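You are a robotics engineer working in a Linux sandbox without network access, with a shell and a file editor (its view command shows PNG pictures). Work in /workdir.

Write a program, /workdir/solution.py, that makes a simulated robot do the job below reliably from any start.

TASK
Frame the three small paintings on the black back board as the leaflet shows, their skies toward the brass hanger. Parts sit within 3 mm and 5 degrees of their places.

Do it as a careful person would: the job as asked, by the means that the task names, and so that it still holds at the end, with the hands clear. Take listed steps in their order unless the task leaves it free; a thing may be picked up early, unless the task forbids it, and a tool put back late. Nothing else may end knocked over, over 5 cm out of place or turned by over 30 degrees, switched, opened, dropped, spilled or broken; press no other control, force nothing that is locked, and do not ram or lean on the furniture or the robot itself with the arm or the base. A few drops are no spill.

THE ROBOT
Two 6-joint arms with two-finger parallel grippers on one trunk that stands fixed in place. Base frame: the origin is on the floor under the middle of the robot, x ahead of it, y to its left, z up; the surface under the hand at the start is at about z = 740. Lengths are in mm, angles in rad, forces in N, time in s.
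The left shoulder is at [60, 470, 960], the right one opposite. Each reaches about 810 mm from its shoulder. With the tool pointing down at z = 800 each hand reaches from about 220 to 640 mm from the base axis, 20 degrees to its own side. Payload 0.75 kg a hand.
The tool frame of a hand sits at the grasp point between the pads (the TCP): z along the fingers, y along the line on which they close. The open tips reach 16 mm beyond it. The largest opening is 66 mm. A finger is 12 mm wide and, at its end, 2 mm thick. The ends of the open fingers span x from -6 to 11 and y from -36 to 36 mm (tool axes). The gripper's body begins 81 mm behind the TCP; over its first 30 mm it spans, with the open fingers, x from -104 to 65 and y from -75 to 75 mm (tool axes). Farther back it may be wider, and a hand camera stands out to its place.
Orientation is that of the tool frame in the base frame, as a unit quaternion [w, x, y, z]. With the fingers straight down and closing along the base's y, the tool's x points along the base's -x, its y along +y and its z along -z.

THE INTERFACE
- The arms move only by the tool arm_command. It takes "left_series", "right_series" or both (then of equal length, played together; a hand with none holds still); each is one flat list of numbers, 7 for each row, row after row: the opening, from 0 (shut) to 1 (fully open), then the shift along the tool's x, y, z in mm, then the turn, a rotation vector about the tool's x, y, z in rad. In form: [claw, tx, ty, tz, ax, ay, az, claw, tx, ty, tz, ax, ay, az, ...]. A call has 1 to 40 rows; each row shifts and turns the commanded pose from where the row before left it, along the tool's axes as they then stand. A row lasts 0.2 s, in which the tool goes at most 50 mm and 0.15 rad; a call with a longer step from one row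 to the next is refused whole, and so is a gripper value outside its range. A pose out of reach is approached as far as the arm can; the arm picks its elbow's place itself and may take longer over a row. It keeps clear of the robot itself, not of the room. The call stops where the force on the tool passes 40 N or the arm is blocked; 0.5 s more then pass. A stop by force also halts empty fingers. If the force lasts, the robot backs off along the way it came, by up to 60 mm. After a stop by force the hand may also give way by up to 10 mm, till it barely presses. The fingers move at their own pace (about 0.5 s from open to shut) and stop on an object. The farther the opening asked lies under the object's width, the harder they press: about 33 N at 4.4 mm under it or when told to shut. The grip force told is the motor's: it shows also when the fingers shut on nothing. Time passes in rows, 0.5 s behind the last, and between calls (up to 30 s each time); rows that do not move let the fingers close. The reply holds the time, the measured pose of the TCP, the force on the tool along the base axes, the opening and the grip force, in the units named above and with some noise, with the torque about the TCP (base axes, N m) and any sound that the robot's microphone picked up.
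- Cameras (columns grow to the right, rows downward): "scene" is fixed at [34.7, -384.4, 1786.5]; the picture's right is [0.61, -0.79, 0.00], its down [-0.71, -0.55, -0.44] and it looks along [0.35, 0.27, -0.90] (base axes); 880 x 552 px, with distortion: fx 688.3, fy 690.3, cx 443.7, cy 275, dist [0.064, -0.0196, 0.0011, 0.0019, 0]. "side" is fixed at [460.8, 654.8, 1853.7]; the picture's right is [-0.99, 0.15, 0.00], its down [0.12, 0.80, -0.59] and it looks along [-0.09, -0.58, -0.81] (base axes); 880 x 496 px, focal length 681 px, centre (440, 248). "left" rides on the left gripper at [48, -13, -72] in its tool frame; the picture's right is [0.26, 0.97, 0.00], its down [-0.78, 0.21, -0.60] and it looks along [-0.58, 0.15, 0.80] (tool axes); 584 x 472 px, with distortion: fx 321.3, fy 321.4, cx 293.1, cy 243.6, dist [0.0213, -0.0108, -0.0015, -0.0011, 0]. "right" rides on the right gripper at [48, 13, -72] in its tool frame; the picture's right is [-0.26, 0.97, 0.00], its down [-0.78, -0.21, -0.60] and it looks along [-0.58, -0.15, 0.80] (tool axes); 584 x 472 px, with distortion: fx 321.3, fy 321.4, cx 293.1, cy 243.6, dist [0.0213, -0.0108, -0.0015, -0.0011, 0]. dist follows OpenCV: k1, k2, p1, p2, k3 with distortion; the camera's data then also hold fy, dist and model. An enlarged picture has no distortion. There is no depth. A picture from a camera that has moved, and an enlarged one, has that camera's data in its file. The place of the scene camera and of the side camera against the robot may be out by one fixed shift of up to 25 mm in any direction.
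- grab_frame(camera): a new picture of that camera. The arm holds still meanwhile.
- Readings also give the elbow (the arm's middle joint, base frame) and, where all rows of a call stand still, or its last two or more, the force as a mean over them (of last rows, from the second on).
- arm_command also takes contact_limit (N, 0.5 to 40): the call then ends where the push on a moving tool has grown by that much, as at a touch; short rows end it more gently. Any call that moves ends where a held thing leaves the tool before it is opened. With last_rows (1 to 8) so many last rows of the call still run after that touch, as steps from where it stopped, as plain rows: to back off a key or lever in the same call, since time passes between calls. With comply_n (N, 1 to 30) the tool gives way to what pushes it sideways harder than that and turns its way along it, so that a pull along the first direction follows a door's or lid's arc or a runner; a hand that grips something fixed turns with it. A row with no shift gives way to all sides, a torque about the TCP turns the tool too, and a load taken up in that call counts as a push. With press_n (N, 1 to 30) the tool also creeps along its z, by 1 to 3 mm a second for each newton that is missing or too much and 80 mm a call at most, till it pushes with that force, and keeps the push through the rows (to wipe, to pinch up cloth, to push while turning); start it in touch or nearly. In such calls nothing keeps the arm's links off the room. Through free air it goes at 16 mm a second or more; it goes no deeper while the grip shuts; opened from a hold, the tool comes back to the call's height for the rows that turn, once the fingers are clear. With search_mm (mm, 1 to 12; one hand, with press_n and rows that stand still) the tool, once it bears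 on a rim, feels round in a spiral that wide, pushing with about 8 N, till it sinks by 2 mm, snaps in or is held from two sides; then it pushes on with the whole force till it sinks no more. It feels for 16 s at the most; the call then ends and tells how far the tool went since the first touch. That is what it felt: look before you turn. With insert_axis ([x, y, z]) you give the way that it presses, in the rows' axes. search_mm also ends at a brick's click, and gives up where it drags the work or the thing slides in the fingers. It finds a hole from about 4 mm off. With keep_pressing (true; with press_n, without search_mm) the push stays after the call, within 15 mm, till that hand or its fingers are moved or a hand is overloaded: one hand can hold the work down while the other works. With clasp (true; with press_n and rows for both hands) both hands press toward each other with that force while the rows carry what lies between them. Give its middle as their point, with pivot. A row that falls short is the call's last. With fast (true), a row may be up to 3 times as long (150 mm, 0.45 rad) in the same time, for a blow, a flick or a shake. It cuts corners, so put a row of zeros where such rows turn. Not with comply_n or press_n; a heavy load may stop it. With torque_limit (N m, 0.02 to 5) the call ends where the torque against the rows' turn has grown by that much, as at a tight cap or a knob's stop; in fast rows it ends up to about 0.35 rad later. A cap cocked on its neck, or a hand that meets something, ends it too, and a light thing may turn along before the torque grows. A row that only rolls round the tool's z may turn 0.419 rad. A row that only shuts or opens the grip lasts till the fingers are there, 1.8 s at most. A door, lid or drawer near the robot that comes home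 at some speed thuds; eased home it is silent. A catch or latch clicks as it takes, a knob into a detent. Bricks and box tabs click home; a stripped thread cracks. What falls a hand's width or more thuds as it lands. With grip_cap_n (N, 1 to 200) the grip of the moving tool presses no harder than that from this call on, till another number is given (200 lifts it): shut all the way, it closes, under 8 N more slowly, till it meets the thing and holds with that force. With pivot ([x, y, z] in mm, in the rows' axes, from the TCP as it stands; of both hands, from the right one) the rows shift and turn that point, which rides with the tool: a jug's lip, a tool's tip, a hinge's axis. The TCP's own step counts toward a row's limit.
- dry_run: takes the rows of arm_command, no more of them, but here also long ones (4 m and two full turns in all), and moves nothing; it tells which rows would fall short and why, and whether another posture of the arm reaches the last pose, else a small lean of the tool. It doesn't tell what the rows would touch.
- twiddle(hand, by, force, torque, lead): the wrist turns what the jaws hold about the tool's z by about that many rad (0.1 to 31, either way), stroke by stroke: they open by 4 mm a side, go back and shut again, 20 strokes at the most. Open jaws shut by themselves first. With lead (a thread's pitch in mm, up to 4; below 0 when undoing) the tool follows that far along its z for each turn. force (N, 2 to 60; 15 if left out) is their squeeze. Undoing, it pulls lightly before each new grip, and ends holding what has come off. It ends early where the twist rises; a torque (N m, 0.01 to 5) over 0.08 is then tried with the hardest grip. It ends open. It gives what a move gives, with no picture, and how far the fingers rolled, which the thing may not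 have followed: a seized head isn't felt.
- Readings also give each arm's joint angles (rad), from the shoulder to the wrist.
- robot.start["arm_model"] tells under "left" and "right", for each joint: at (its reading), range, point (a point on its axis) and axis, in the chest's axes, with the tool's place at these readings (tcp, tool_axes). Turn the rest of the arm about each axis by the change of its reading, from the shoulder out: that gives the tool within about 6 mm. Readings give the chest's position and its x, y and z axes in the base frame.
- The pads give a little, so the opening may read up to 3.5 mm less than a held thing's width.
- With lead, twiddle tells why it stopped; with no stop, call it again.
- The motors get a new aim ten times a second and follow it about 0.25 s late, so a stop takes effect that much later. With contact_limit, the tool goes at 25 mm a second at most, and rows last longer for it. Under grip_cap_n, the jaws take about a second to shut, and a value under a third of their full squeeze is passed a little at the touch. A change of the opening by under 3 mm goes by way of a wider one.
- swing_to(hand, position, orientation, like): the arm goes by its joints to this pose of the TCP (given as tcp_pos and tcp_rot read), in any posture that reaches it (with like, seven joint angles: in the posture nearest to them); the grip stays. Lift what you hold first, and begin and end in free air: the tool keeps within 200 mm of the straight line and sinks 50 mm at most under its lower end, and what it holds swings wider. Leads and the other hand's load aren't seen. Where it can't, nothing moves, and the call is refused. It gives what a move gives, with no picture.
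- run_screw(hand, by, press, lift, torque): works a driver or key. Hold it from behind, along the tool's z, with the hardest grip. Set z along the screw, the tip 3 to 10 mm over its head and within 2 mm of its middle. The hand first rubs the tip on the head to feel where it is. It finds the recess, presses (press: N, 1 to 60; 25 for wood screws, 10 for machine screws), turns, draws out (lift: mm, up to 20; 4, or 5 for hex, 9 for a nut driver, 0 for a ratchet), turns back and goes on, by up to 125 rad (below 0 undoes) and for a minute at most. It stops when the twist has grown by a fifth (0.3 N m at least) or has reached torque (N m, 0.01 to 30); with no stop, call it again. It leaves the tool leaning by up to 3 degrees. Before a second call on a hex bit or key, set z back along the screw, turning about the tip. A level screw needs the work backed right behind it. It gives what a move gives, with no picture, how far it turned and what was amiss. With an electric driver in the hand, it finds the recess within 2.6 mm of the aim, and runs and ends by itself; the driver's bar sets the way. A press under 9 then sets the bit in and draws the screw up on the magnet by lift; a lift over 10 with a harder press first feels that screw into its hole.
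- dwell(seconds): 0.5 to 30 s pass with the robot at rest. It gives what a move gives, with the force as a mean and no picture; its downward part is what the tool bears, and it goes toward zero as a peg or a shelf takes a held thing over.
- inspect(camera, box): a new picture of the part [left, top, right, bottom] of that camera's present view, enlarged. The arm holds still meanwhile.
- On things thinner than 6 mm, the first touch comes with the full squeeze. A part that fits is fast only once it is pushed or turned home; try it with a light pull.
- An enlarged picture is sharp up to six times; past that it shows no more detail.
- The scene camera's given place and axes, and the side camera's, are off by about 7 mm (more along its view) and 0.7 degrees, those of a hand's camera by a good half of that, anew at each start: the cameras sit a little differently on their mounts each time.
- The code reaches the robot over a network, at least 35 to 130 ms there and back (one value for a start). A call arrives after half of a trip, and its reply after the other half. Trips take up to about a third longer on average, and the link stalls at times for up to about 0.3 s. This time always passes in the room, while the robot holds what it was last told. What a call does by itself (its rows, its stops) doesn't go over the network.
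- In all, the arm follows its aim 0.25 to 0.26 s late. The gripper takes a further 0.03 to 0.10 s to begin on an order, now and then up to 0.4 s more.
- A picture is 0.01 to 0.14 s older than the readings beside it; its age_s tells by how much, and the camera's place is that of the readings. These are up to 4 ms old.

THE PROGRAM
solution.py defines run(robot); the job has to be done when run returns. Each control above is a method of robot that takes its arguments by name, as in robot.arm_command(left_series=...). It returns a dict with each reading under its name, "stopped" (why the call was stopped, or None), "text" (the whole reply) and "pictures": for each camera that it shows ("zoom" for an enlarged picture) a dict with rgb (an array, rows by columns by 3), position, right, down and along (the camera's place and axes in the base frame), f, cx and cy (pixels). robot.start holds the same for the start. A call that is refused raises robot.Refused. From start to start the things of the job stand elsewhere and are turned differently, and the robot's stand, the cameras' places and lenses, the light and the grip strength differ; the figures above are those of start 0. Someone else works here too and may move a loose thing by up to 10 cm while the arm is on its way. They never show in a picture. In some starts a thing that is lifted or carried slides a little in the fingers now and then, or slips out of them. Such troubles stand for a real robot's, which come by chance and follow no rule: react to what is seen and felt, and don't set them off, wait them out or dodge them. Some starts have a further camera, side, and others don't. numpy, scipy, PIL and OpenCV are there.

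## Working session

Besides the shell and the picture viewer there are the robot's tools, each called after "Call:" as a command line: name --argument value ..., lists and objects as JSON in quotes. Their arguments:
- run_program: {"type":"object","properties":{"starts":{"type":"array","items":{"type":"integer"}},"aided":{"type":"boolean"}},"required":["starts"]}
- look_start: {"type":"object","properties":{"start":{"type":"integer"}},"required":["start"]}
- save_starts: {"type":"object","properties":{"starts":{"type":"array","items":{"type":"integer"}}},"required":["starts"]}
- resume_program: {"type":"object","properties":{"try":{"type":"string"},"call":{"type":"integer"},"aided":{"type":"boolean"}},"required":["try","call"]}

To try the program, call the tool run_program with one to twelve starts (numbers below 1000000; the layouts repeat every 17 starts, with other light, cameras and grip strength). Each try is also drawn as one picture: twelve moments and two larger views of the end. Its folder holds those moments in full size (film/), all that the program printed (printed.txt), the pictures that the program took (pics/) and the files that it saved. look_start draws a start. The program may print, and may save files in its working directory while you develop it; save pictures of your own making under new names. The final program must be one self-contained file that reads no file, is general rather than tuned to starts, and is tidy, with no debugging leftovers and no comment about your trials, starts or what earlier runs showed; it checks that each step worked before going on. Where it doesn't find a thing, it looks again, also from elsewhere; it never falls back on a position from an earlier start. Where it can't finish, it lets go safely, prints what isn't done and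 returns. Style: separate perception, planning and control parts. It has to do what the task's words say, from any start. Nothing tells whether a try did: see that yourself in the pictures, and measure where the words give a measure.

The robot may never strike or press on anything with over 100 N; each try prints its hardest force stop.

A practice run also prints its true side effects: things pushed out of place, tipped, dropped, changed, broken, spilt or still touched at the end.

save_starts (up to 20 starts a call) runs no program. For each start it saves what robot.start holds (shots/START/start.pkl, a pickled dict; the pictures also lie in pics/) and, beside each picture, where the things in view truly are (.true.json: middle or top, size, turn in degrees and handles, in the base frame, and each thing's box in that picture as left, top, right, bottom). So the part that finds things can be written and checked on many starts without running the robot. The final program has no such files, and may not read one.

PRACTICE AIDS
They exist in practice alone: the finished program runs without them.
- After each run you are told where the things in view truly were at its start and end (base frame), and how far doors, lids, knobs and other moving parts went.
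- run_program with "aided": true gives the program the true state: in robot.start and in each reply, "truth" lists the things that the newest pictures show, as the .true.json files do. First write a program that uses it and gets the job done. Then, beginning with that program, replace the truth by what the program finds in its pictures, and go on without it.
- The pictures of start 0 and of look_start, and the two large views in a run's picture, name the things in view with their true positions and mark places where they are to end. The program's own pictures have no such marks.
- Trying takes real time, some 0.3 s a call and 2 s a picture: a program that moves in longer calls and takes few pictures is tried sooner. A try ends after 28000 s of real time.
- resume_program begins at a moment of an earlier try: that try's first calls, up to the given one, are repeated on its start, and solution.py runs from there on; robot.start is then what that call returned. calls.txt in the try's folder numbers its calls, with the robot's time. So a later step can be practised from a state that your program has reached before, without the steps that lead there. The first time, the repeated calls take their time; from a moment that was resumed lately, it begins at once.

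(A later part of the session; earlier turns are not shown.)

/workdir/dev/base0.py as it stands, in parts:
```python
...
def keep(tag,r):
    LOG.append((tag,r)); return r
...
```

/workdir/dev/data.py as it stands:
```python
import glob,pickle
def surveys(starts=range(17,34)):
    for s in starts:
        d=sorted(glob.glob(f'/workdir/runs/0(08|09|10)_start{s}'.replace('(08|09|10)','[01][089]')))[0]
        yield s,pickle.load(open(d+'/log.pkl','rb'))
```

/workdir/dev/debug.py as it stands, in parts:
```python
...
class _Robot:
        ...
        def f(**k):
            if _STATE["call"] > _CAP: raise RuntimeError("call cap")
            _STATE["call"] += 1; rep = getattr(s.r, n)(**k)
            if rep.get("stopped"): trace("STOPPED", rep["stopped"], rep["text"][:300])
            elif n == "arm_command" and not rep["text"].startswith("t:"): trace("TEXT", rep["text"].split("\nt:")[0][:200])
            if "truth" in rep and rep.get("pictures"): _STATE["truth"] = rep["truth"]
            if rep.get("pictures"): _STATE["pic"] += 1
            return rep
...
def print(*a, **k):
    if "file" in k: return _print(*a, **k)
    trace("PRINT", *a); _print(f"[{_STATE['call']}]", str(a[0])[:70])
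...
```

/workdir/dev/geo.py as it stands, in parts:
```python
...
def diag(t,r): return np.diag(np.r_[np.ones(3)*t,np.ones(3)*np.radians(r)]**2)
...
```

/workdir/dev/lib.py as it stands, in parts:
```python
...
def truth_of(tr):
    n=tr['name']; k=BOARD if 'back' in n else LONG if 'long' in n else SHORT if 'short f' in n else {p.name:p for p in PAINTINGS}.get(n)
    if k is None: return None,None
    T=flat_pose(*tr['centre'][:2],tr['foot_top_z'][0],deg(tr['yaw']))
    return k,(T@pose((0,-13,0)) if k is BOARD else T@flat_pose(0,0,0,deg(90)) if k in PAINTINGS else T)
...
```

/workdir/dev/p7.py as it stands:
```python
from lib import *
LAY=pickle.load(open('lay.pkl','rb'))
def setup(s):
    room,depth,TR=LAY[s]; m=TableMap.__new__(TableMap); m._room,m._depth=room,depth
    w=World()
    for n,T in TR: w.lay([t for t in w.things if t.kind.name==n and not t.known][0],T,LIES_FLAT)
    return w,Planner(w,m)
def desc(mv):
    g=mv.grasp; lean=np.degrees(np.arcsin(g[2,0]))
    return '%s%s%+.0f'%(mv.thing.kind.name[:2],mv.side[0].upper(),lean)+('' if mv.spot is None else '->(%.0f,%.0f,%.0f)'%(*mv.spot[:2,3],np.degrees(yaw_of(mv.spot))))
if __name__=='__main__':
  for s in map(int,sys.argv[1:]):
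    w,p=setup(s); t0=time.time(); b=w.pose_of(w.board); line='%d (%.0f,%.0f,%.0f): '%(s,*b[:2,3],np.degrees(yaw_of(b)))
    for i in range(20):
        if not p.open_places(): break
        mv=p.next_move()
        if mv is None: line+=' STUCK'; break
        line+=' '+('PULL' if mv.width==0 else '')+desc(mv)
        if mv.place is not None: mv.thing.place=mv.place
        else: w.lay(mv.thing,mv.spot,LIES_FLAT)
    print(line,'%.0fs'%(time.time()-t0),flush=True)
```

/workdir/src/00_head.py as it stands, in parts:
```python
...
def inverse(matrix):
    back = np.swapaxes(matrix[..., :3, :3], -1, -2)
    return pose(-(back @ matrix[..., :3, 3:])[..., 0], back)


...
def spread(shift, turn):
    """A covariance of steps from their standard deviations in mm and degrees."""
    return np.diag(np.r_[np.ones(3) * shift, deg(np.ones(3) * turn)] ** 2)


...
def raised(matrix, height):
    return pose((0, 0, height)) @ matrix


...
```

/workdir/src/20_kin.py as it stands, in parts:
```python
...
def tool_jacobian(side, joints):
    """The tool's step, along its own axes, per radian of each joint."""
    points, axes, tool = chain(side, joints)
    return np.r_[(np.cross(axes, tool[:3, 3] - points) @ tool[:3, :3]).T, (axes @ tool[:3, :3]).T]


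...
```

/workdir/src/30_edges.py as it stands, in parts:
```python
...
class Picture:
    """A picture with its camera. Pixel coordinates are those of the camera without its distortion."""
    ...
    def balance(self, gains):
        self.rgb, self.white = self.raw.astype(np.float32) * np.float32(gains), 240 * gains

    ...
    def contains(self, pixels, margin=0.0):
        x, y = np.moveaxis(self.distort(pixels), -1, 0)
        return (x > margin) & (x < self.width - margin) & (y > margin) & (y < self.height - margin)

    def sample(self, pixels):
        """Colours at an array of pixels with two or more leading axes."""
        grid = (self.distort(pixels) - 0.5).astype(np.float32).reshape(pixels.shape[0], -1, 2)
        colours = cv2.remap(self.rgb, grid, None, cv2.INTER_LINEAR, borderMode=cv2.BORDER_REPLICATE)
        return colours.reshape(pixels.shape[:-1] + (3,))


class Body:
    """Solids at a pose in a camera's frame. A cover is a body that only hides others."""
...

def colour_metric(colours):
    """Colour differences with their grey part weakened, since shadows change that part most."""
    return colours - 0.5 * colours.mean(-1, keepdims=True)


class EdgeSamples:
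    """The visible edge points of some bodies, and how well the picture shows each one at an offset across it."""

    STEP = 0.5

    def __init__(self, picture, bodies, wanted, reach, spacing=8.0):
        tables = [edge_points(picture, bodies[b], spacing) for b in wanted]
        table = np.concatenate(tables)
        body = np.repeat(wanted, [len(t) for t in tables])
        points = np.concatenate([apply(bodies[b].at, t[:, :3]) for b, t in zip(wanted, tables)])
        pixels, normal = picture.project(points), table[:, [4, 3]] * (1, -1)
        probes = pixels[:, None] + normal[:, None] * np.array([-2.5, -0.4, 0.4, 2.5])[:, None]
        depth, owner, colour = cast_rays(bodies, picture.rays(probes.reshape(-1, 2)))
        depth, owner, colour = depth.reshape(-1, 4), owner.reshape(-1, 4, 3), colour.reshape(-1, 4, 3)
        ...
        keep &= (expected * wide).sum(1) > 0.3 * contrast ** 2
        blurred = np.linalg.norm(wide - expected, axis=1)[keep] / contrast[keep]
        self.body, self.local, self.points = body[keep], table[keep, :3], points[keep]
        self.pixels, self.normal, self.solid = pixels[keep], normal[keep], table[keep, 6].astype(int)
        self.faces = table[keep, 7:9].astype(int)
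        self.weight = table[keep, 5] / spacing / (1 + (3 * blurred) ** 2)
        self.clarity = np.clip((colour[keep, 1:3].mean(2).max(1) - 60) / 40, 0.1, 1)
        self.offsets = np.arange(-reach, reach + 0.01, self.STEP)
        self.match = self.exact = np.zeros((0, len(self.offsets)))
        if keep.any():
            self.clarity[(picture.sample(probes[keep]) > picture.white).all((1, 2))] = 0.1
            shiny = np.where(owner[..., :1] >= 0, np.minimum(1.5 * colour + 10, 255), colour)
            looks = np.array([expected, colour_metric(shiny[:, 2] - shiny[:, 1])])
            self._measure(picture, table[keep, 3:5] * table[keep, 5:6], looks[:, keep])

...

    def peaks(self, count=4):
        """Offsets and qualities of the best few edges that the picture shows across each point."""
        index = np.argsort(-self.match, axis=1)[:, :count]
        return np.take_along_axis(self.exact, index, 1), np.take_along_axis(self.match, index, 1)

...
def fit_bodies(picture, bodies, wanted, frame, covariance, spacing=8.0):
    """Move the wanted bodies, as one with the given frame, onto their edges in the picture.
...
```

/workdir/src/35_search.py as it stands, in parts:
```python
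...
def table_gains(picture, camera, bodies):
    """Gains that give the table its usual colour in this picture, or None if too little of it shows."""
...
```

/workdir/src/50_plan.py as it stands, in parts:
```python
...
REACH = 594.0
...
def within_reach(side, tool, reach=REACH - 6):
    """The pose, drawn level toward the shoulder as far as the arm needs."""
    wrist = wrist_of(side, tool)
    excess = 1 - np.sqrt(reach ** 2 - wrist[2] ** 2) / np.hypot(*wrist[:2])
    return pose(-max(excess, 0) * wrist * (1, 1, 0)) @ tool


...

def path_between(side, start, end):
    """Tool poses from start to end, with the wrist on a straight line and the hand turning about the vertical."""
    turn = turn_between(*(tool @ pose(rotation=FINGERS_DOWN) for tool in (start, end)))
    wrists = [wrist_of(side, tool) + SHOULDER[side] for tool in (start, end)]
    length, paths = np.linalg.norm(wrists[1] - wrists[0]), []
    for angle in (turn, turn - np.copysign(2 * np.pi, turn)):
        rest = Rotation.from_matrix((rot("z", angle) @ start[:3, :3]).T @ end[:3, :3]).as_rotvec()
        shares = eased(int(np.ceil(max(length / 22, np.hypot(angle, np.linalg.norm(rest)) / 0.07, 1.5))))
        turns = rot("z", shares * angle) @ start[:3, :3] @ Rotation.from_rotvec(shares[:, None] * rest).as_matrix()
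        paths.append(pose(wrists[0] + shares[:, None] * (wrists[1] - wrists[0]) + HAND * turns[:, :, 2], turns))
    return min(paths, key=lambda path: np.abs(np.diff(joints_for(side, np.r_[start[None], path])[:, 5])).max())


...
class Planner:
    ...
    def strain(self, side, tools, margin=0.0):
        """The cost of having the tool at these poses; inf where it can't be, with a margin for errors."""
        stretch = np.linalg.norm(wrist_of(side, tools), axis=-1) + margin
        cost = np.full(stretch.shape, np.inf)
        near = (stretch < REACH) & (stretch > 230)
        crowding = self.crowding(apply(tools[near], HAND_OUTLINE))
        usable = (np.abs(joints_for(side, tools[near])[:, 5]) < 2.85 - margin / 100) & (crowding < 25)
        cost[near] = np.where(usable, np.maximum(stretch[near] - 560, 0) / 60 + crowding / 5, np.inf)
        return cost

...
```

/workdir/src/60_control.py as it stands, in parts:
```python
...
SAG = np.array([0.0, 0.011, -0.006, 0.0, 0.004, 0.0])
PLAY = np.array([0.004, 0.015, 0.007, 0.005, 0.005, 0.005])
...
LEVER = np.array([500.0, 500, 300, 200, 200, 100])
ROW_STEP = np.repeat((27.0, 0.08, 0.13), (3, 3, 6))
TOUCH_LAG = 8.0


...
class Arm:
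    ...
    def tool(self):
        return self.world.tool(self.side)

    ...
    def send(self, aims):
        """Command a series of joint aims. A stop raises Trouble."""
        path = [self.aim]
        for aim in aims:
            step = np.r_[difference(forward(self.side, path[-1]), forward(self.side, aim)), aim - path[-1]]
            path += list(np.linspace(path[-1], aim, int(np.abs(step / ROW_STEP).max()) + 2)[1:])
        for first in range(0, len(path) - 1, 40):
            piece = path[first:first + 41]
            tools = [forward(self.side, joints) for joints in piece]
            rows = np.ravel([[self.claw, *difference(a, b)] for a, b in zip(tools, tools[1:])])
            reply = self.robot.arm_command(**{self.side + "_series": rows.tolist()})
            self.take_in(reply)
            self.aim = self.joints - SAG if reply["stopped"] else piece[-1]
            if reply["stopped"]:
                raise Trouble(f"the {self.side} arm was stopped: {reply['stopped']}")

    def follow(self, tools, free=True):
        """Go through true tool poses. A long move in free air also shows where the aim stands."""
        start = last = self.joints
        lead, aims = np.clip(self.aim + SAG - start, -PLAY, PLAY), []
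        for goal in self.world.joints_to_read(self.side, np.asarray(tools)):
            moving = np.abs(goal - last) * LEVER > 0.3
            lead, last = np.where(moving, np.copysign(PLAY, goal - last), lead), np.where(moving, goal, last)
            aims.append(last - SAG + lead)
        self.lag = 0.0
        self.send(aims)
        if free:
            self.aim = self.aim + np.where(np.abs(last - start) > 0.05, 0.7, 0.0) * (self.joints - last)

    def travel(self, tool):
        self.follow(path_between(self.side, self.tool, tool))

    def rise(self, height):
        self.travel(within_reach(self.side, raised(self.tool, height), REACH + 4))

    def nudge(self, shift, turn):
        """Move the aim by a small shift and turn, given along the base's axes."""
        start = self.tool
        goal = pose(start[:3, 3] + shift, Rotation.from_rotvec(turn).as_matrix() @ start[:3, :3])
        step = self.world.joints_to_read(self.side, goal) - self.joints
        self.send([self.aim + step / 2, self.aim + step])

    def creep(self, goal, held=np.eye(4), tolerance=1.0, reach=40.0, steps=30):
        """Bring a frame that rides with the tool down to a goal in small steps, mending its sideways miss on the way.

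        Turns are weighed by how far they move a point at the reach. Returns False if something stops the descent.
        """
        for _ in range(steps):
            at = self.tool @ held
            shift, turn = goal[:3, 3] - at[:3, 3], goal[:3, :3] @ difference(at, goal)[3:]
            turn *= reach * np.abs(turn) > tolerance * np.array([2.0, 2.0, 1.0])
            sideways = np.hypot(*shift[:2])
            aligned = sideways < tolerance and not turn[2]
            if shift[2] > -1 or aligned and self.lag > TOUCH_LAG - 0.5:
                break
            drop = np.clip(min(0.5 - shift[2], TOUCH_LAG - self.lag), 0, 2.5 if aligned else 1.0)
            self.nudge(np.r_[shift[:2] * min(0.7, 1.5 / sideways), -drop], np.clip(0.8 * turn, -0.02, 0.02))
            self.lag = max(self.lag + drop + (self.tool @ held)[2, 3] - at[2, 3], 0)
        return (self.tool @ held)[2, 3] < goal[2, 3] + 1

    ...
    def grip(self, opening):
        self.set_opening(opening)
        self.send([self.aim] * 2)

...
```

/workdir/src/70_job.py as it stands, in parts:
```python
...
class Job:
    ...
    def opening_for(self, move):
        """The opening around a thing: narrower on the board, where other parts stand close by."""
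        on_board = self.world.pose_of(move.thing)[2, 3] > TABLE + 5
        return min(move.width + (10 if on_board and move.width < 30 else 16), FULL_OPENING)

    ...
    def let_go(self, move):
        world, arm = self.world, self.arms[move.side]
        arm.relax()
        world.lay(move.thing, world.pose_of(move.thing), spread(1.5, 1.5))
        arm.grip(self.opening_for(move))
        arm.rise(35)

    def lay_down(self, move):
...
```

View /workdir/v/a.png

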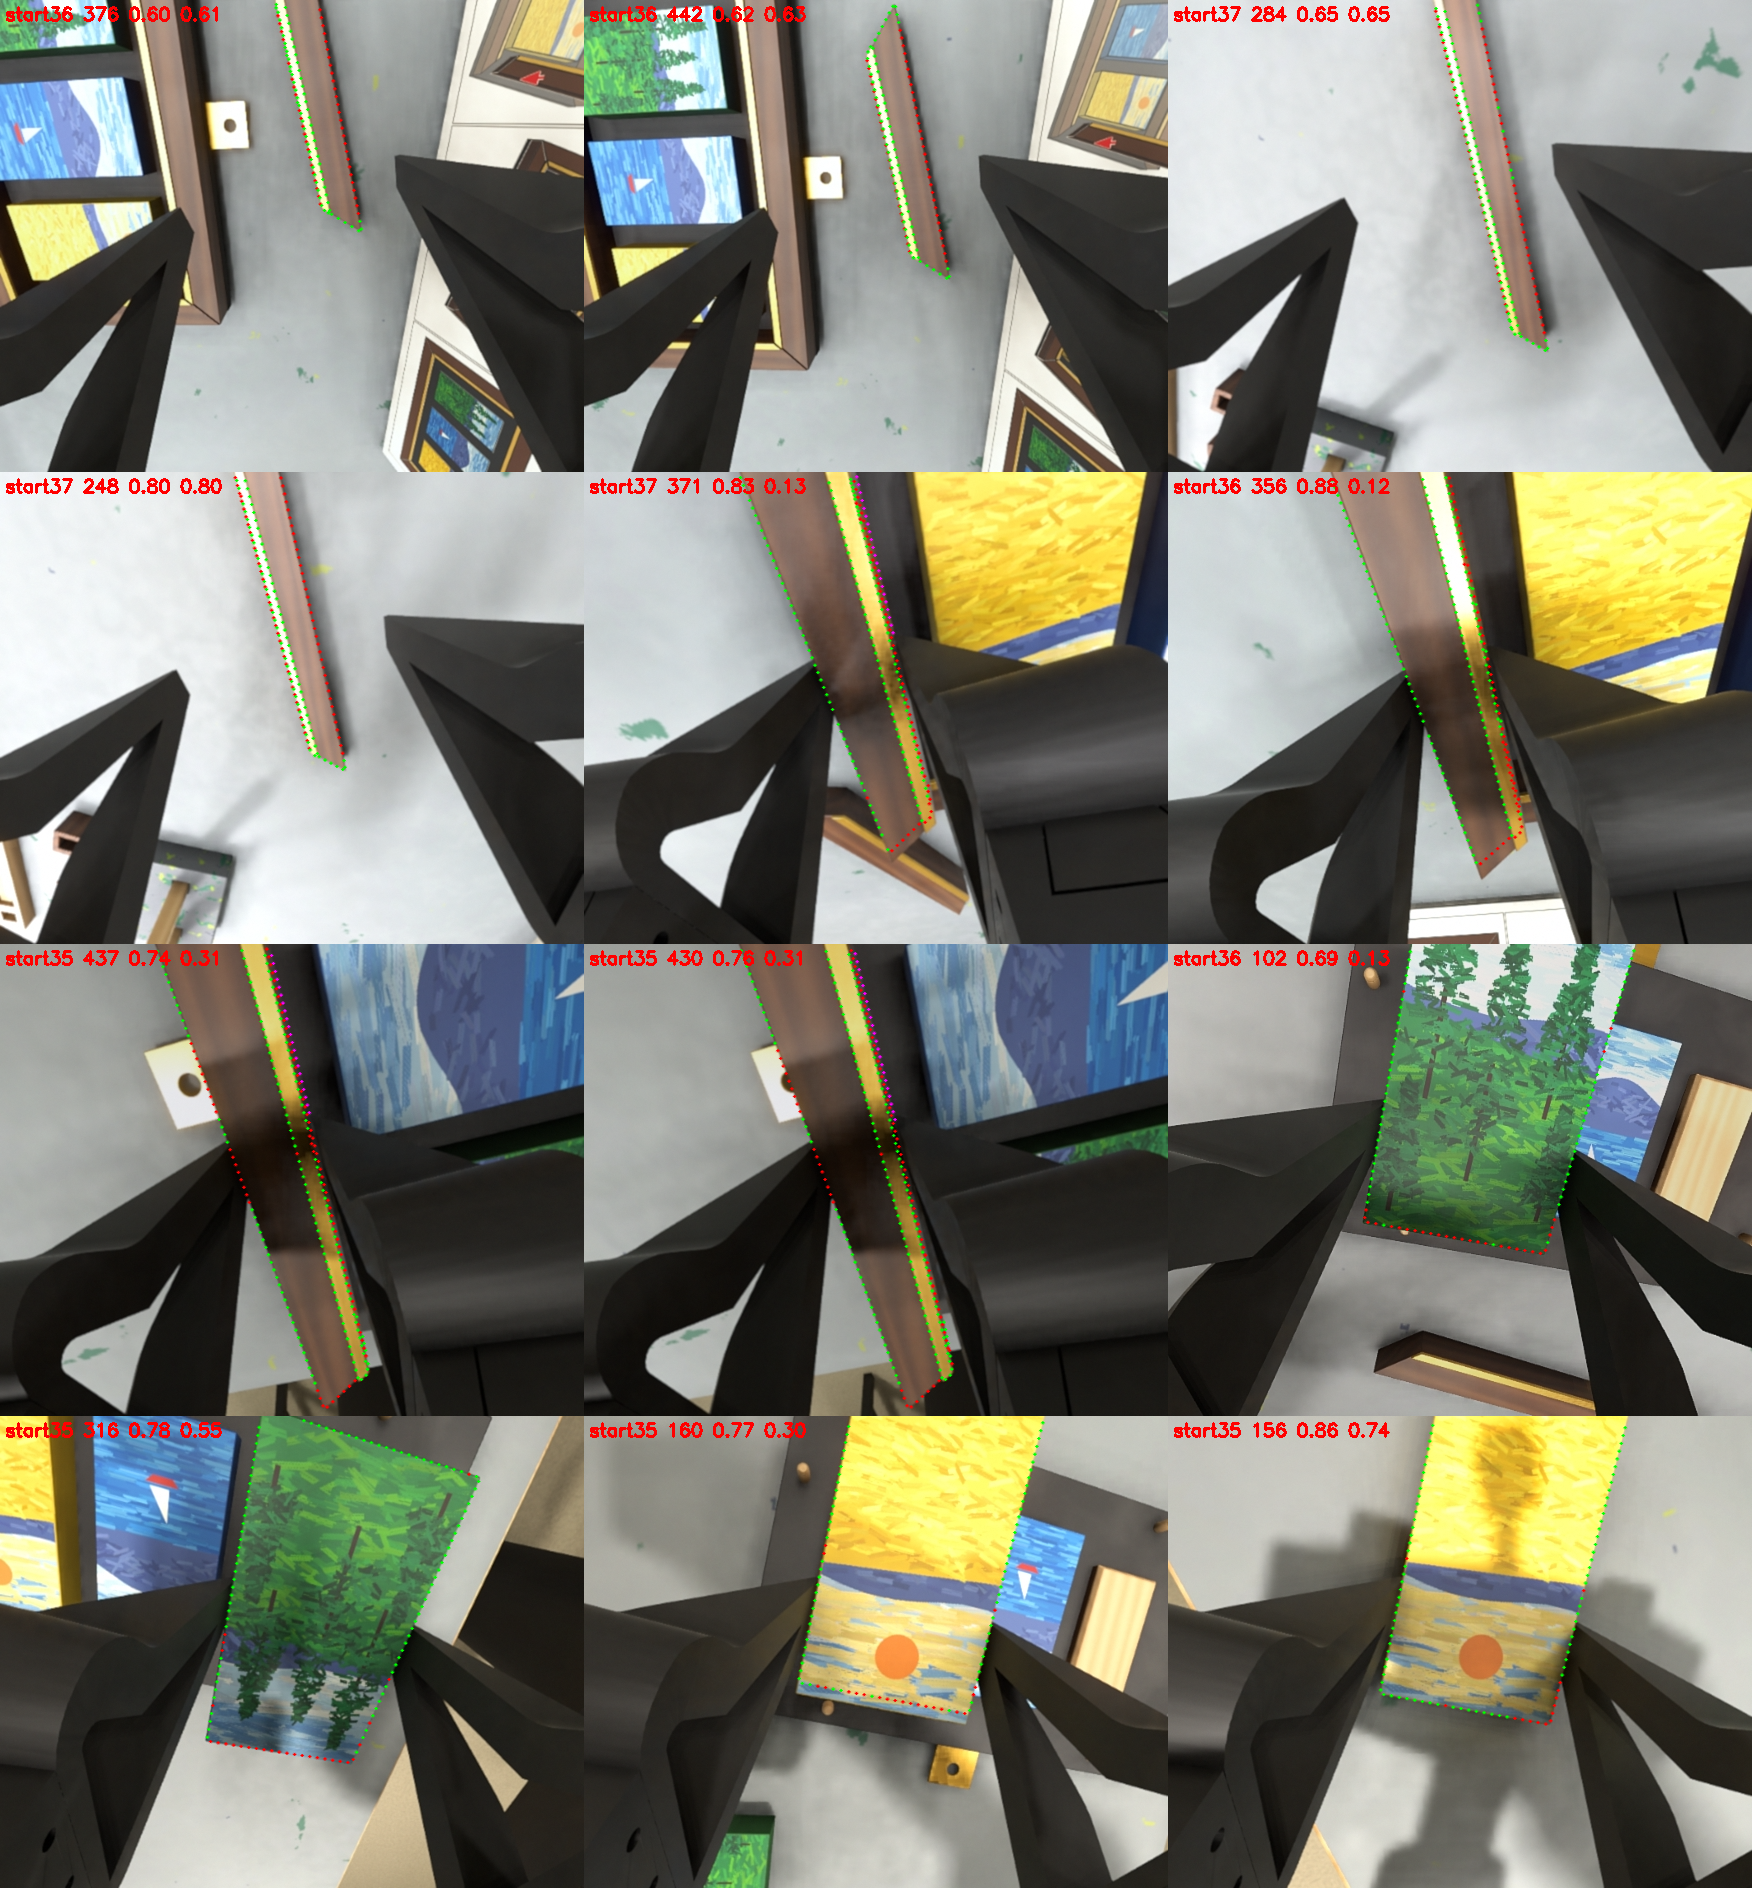

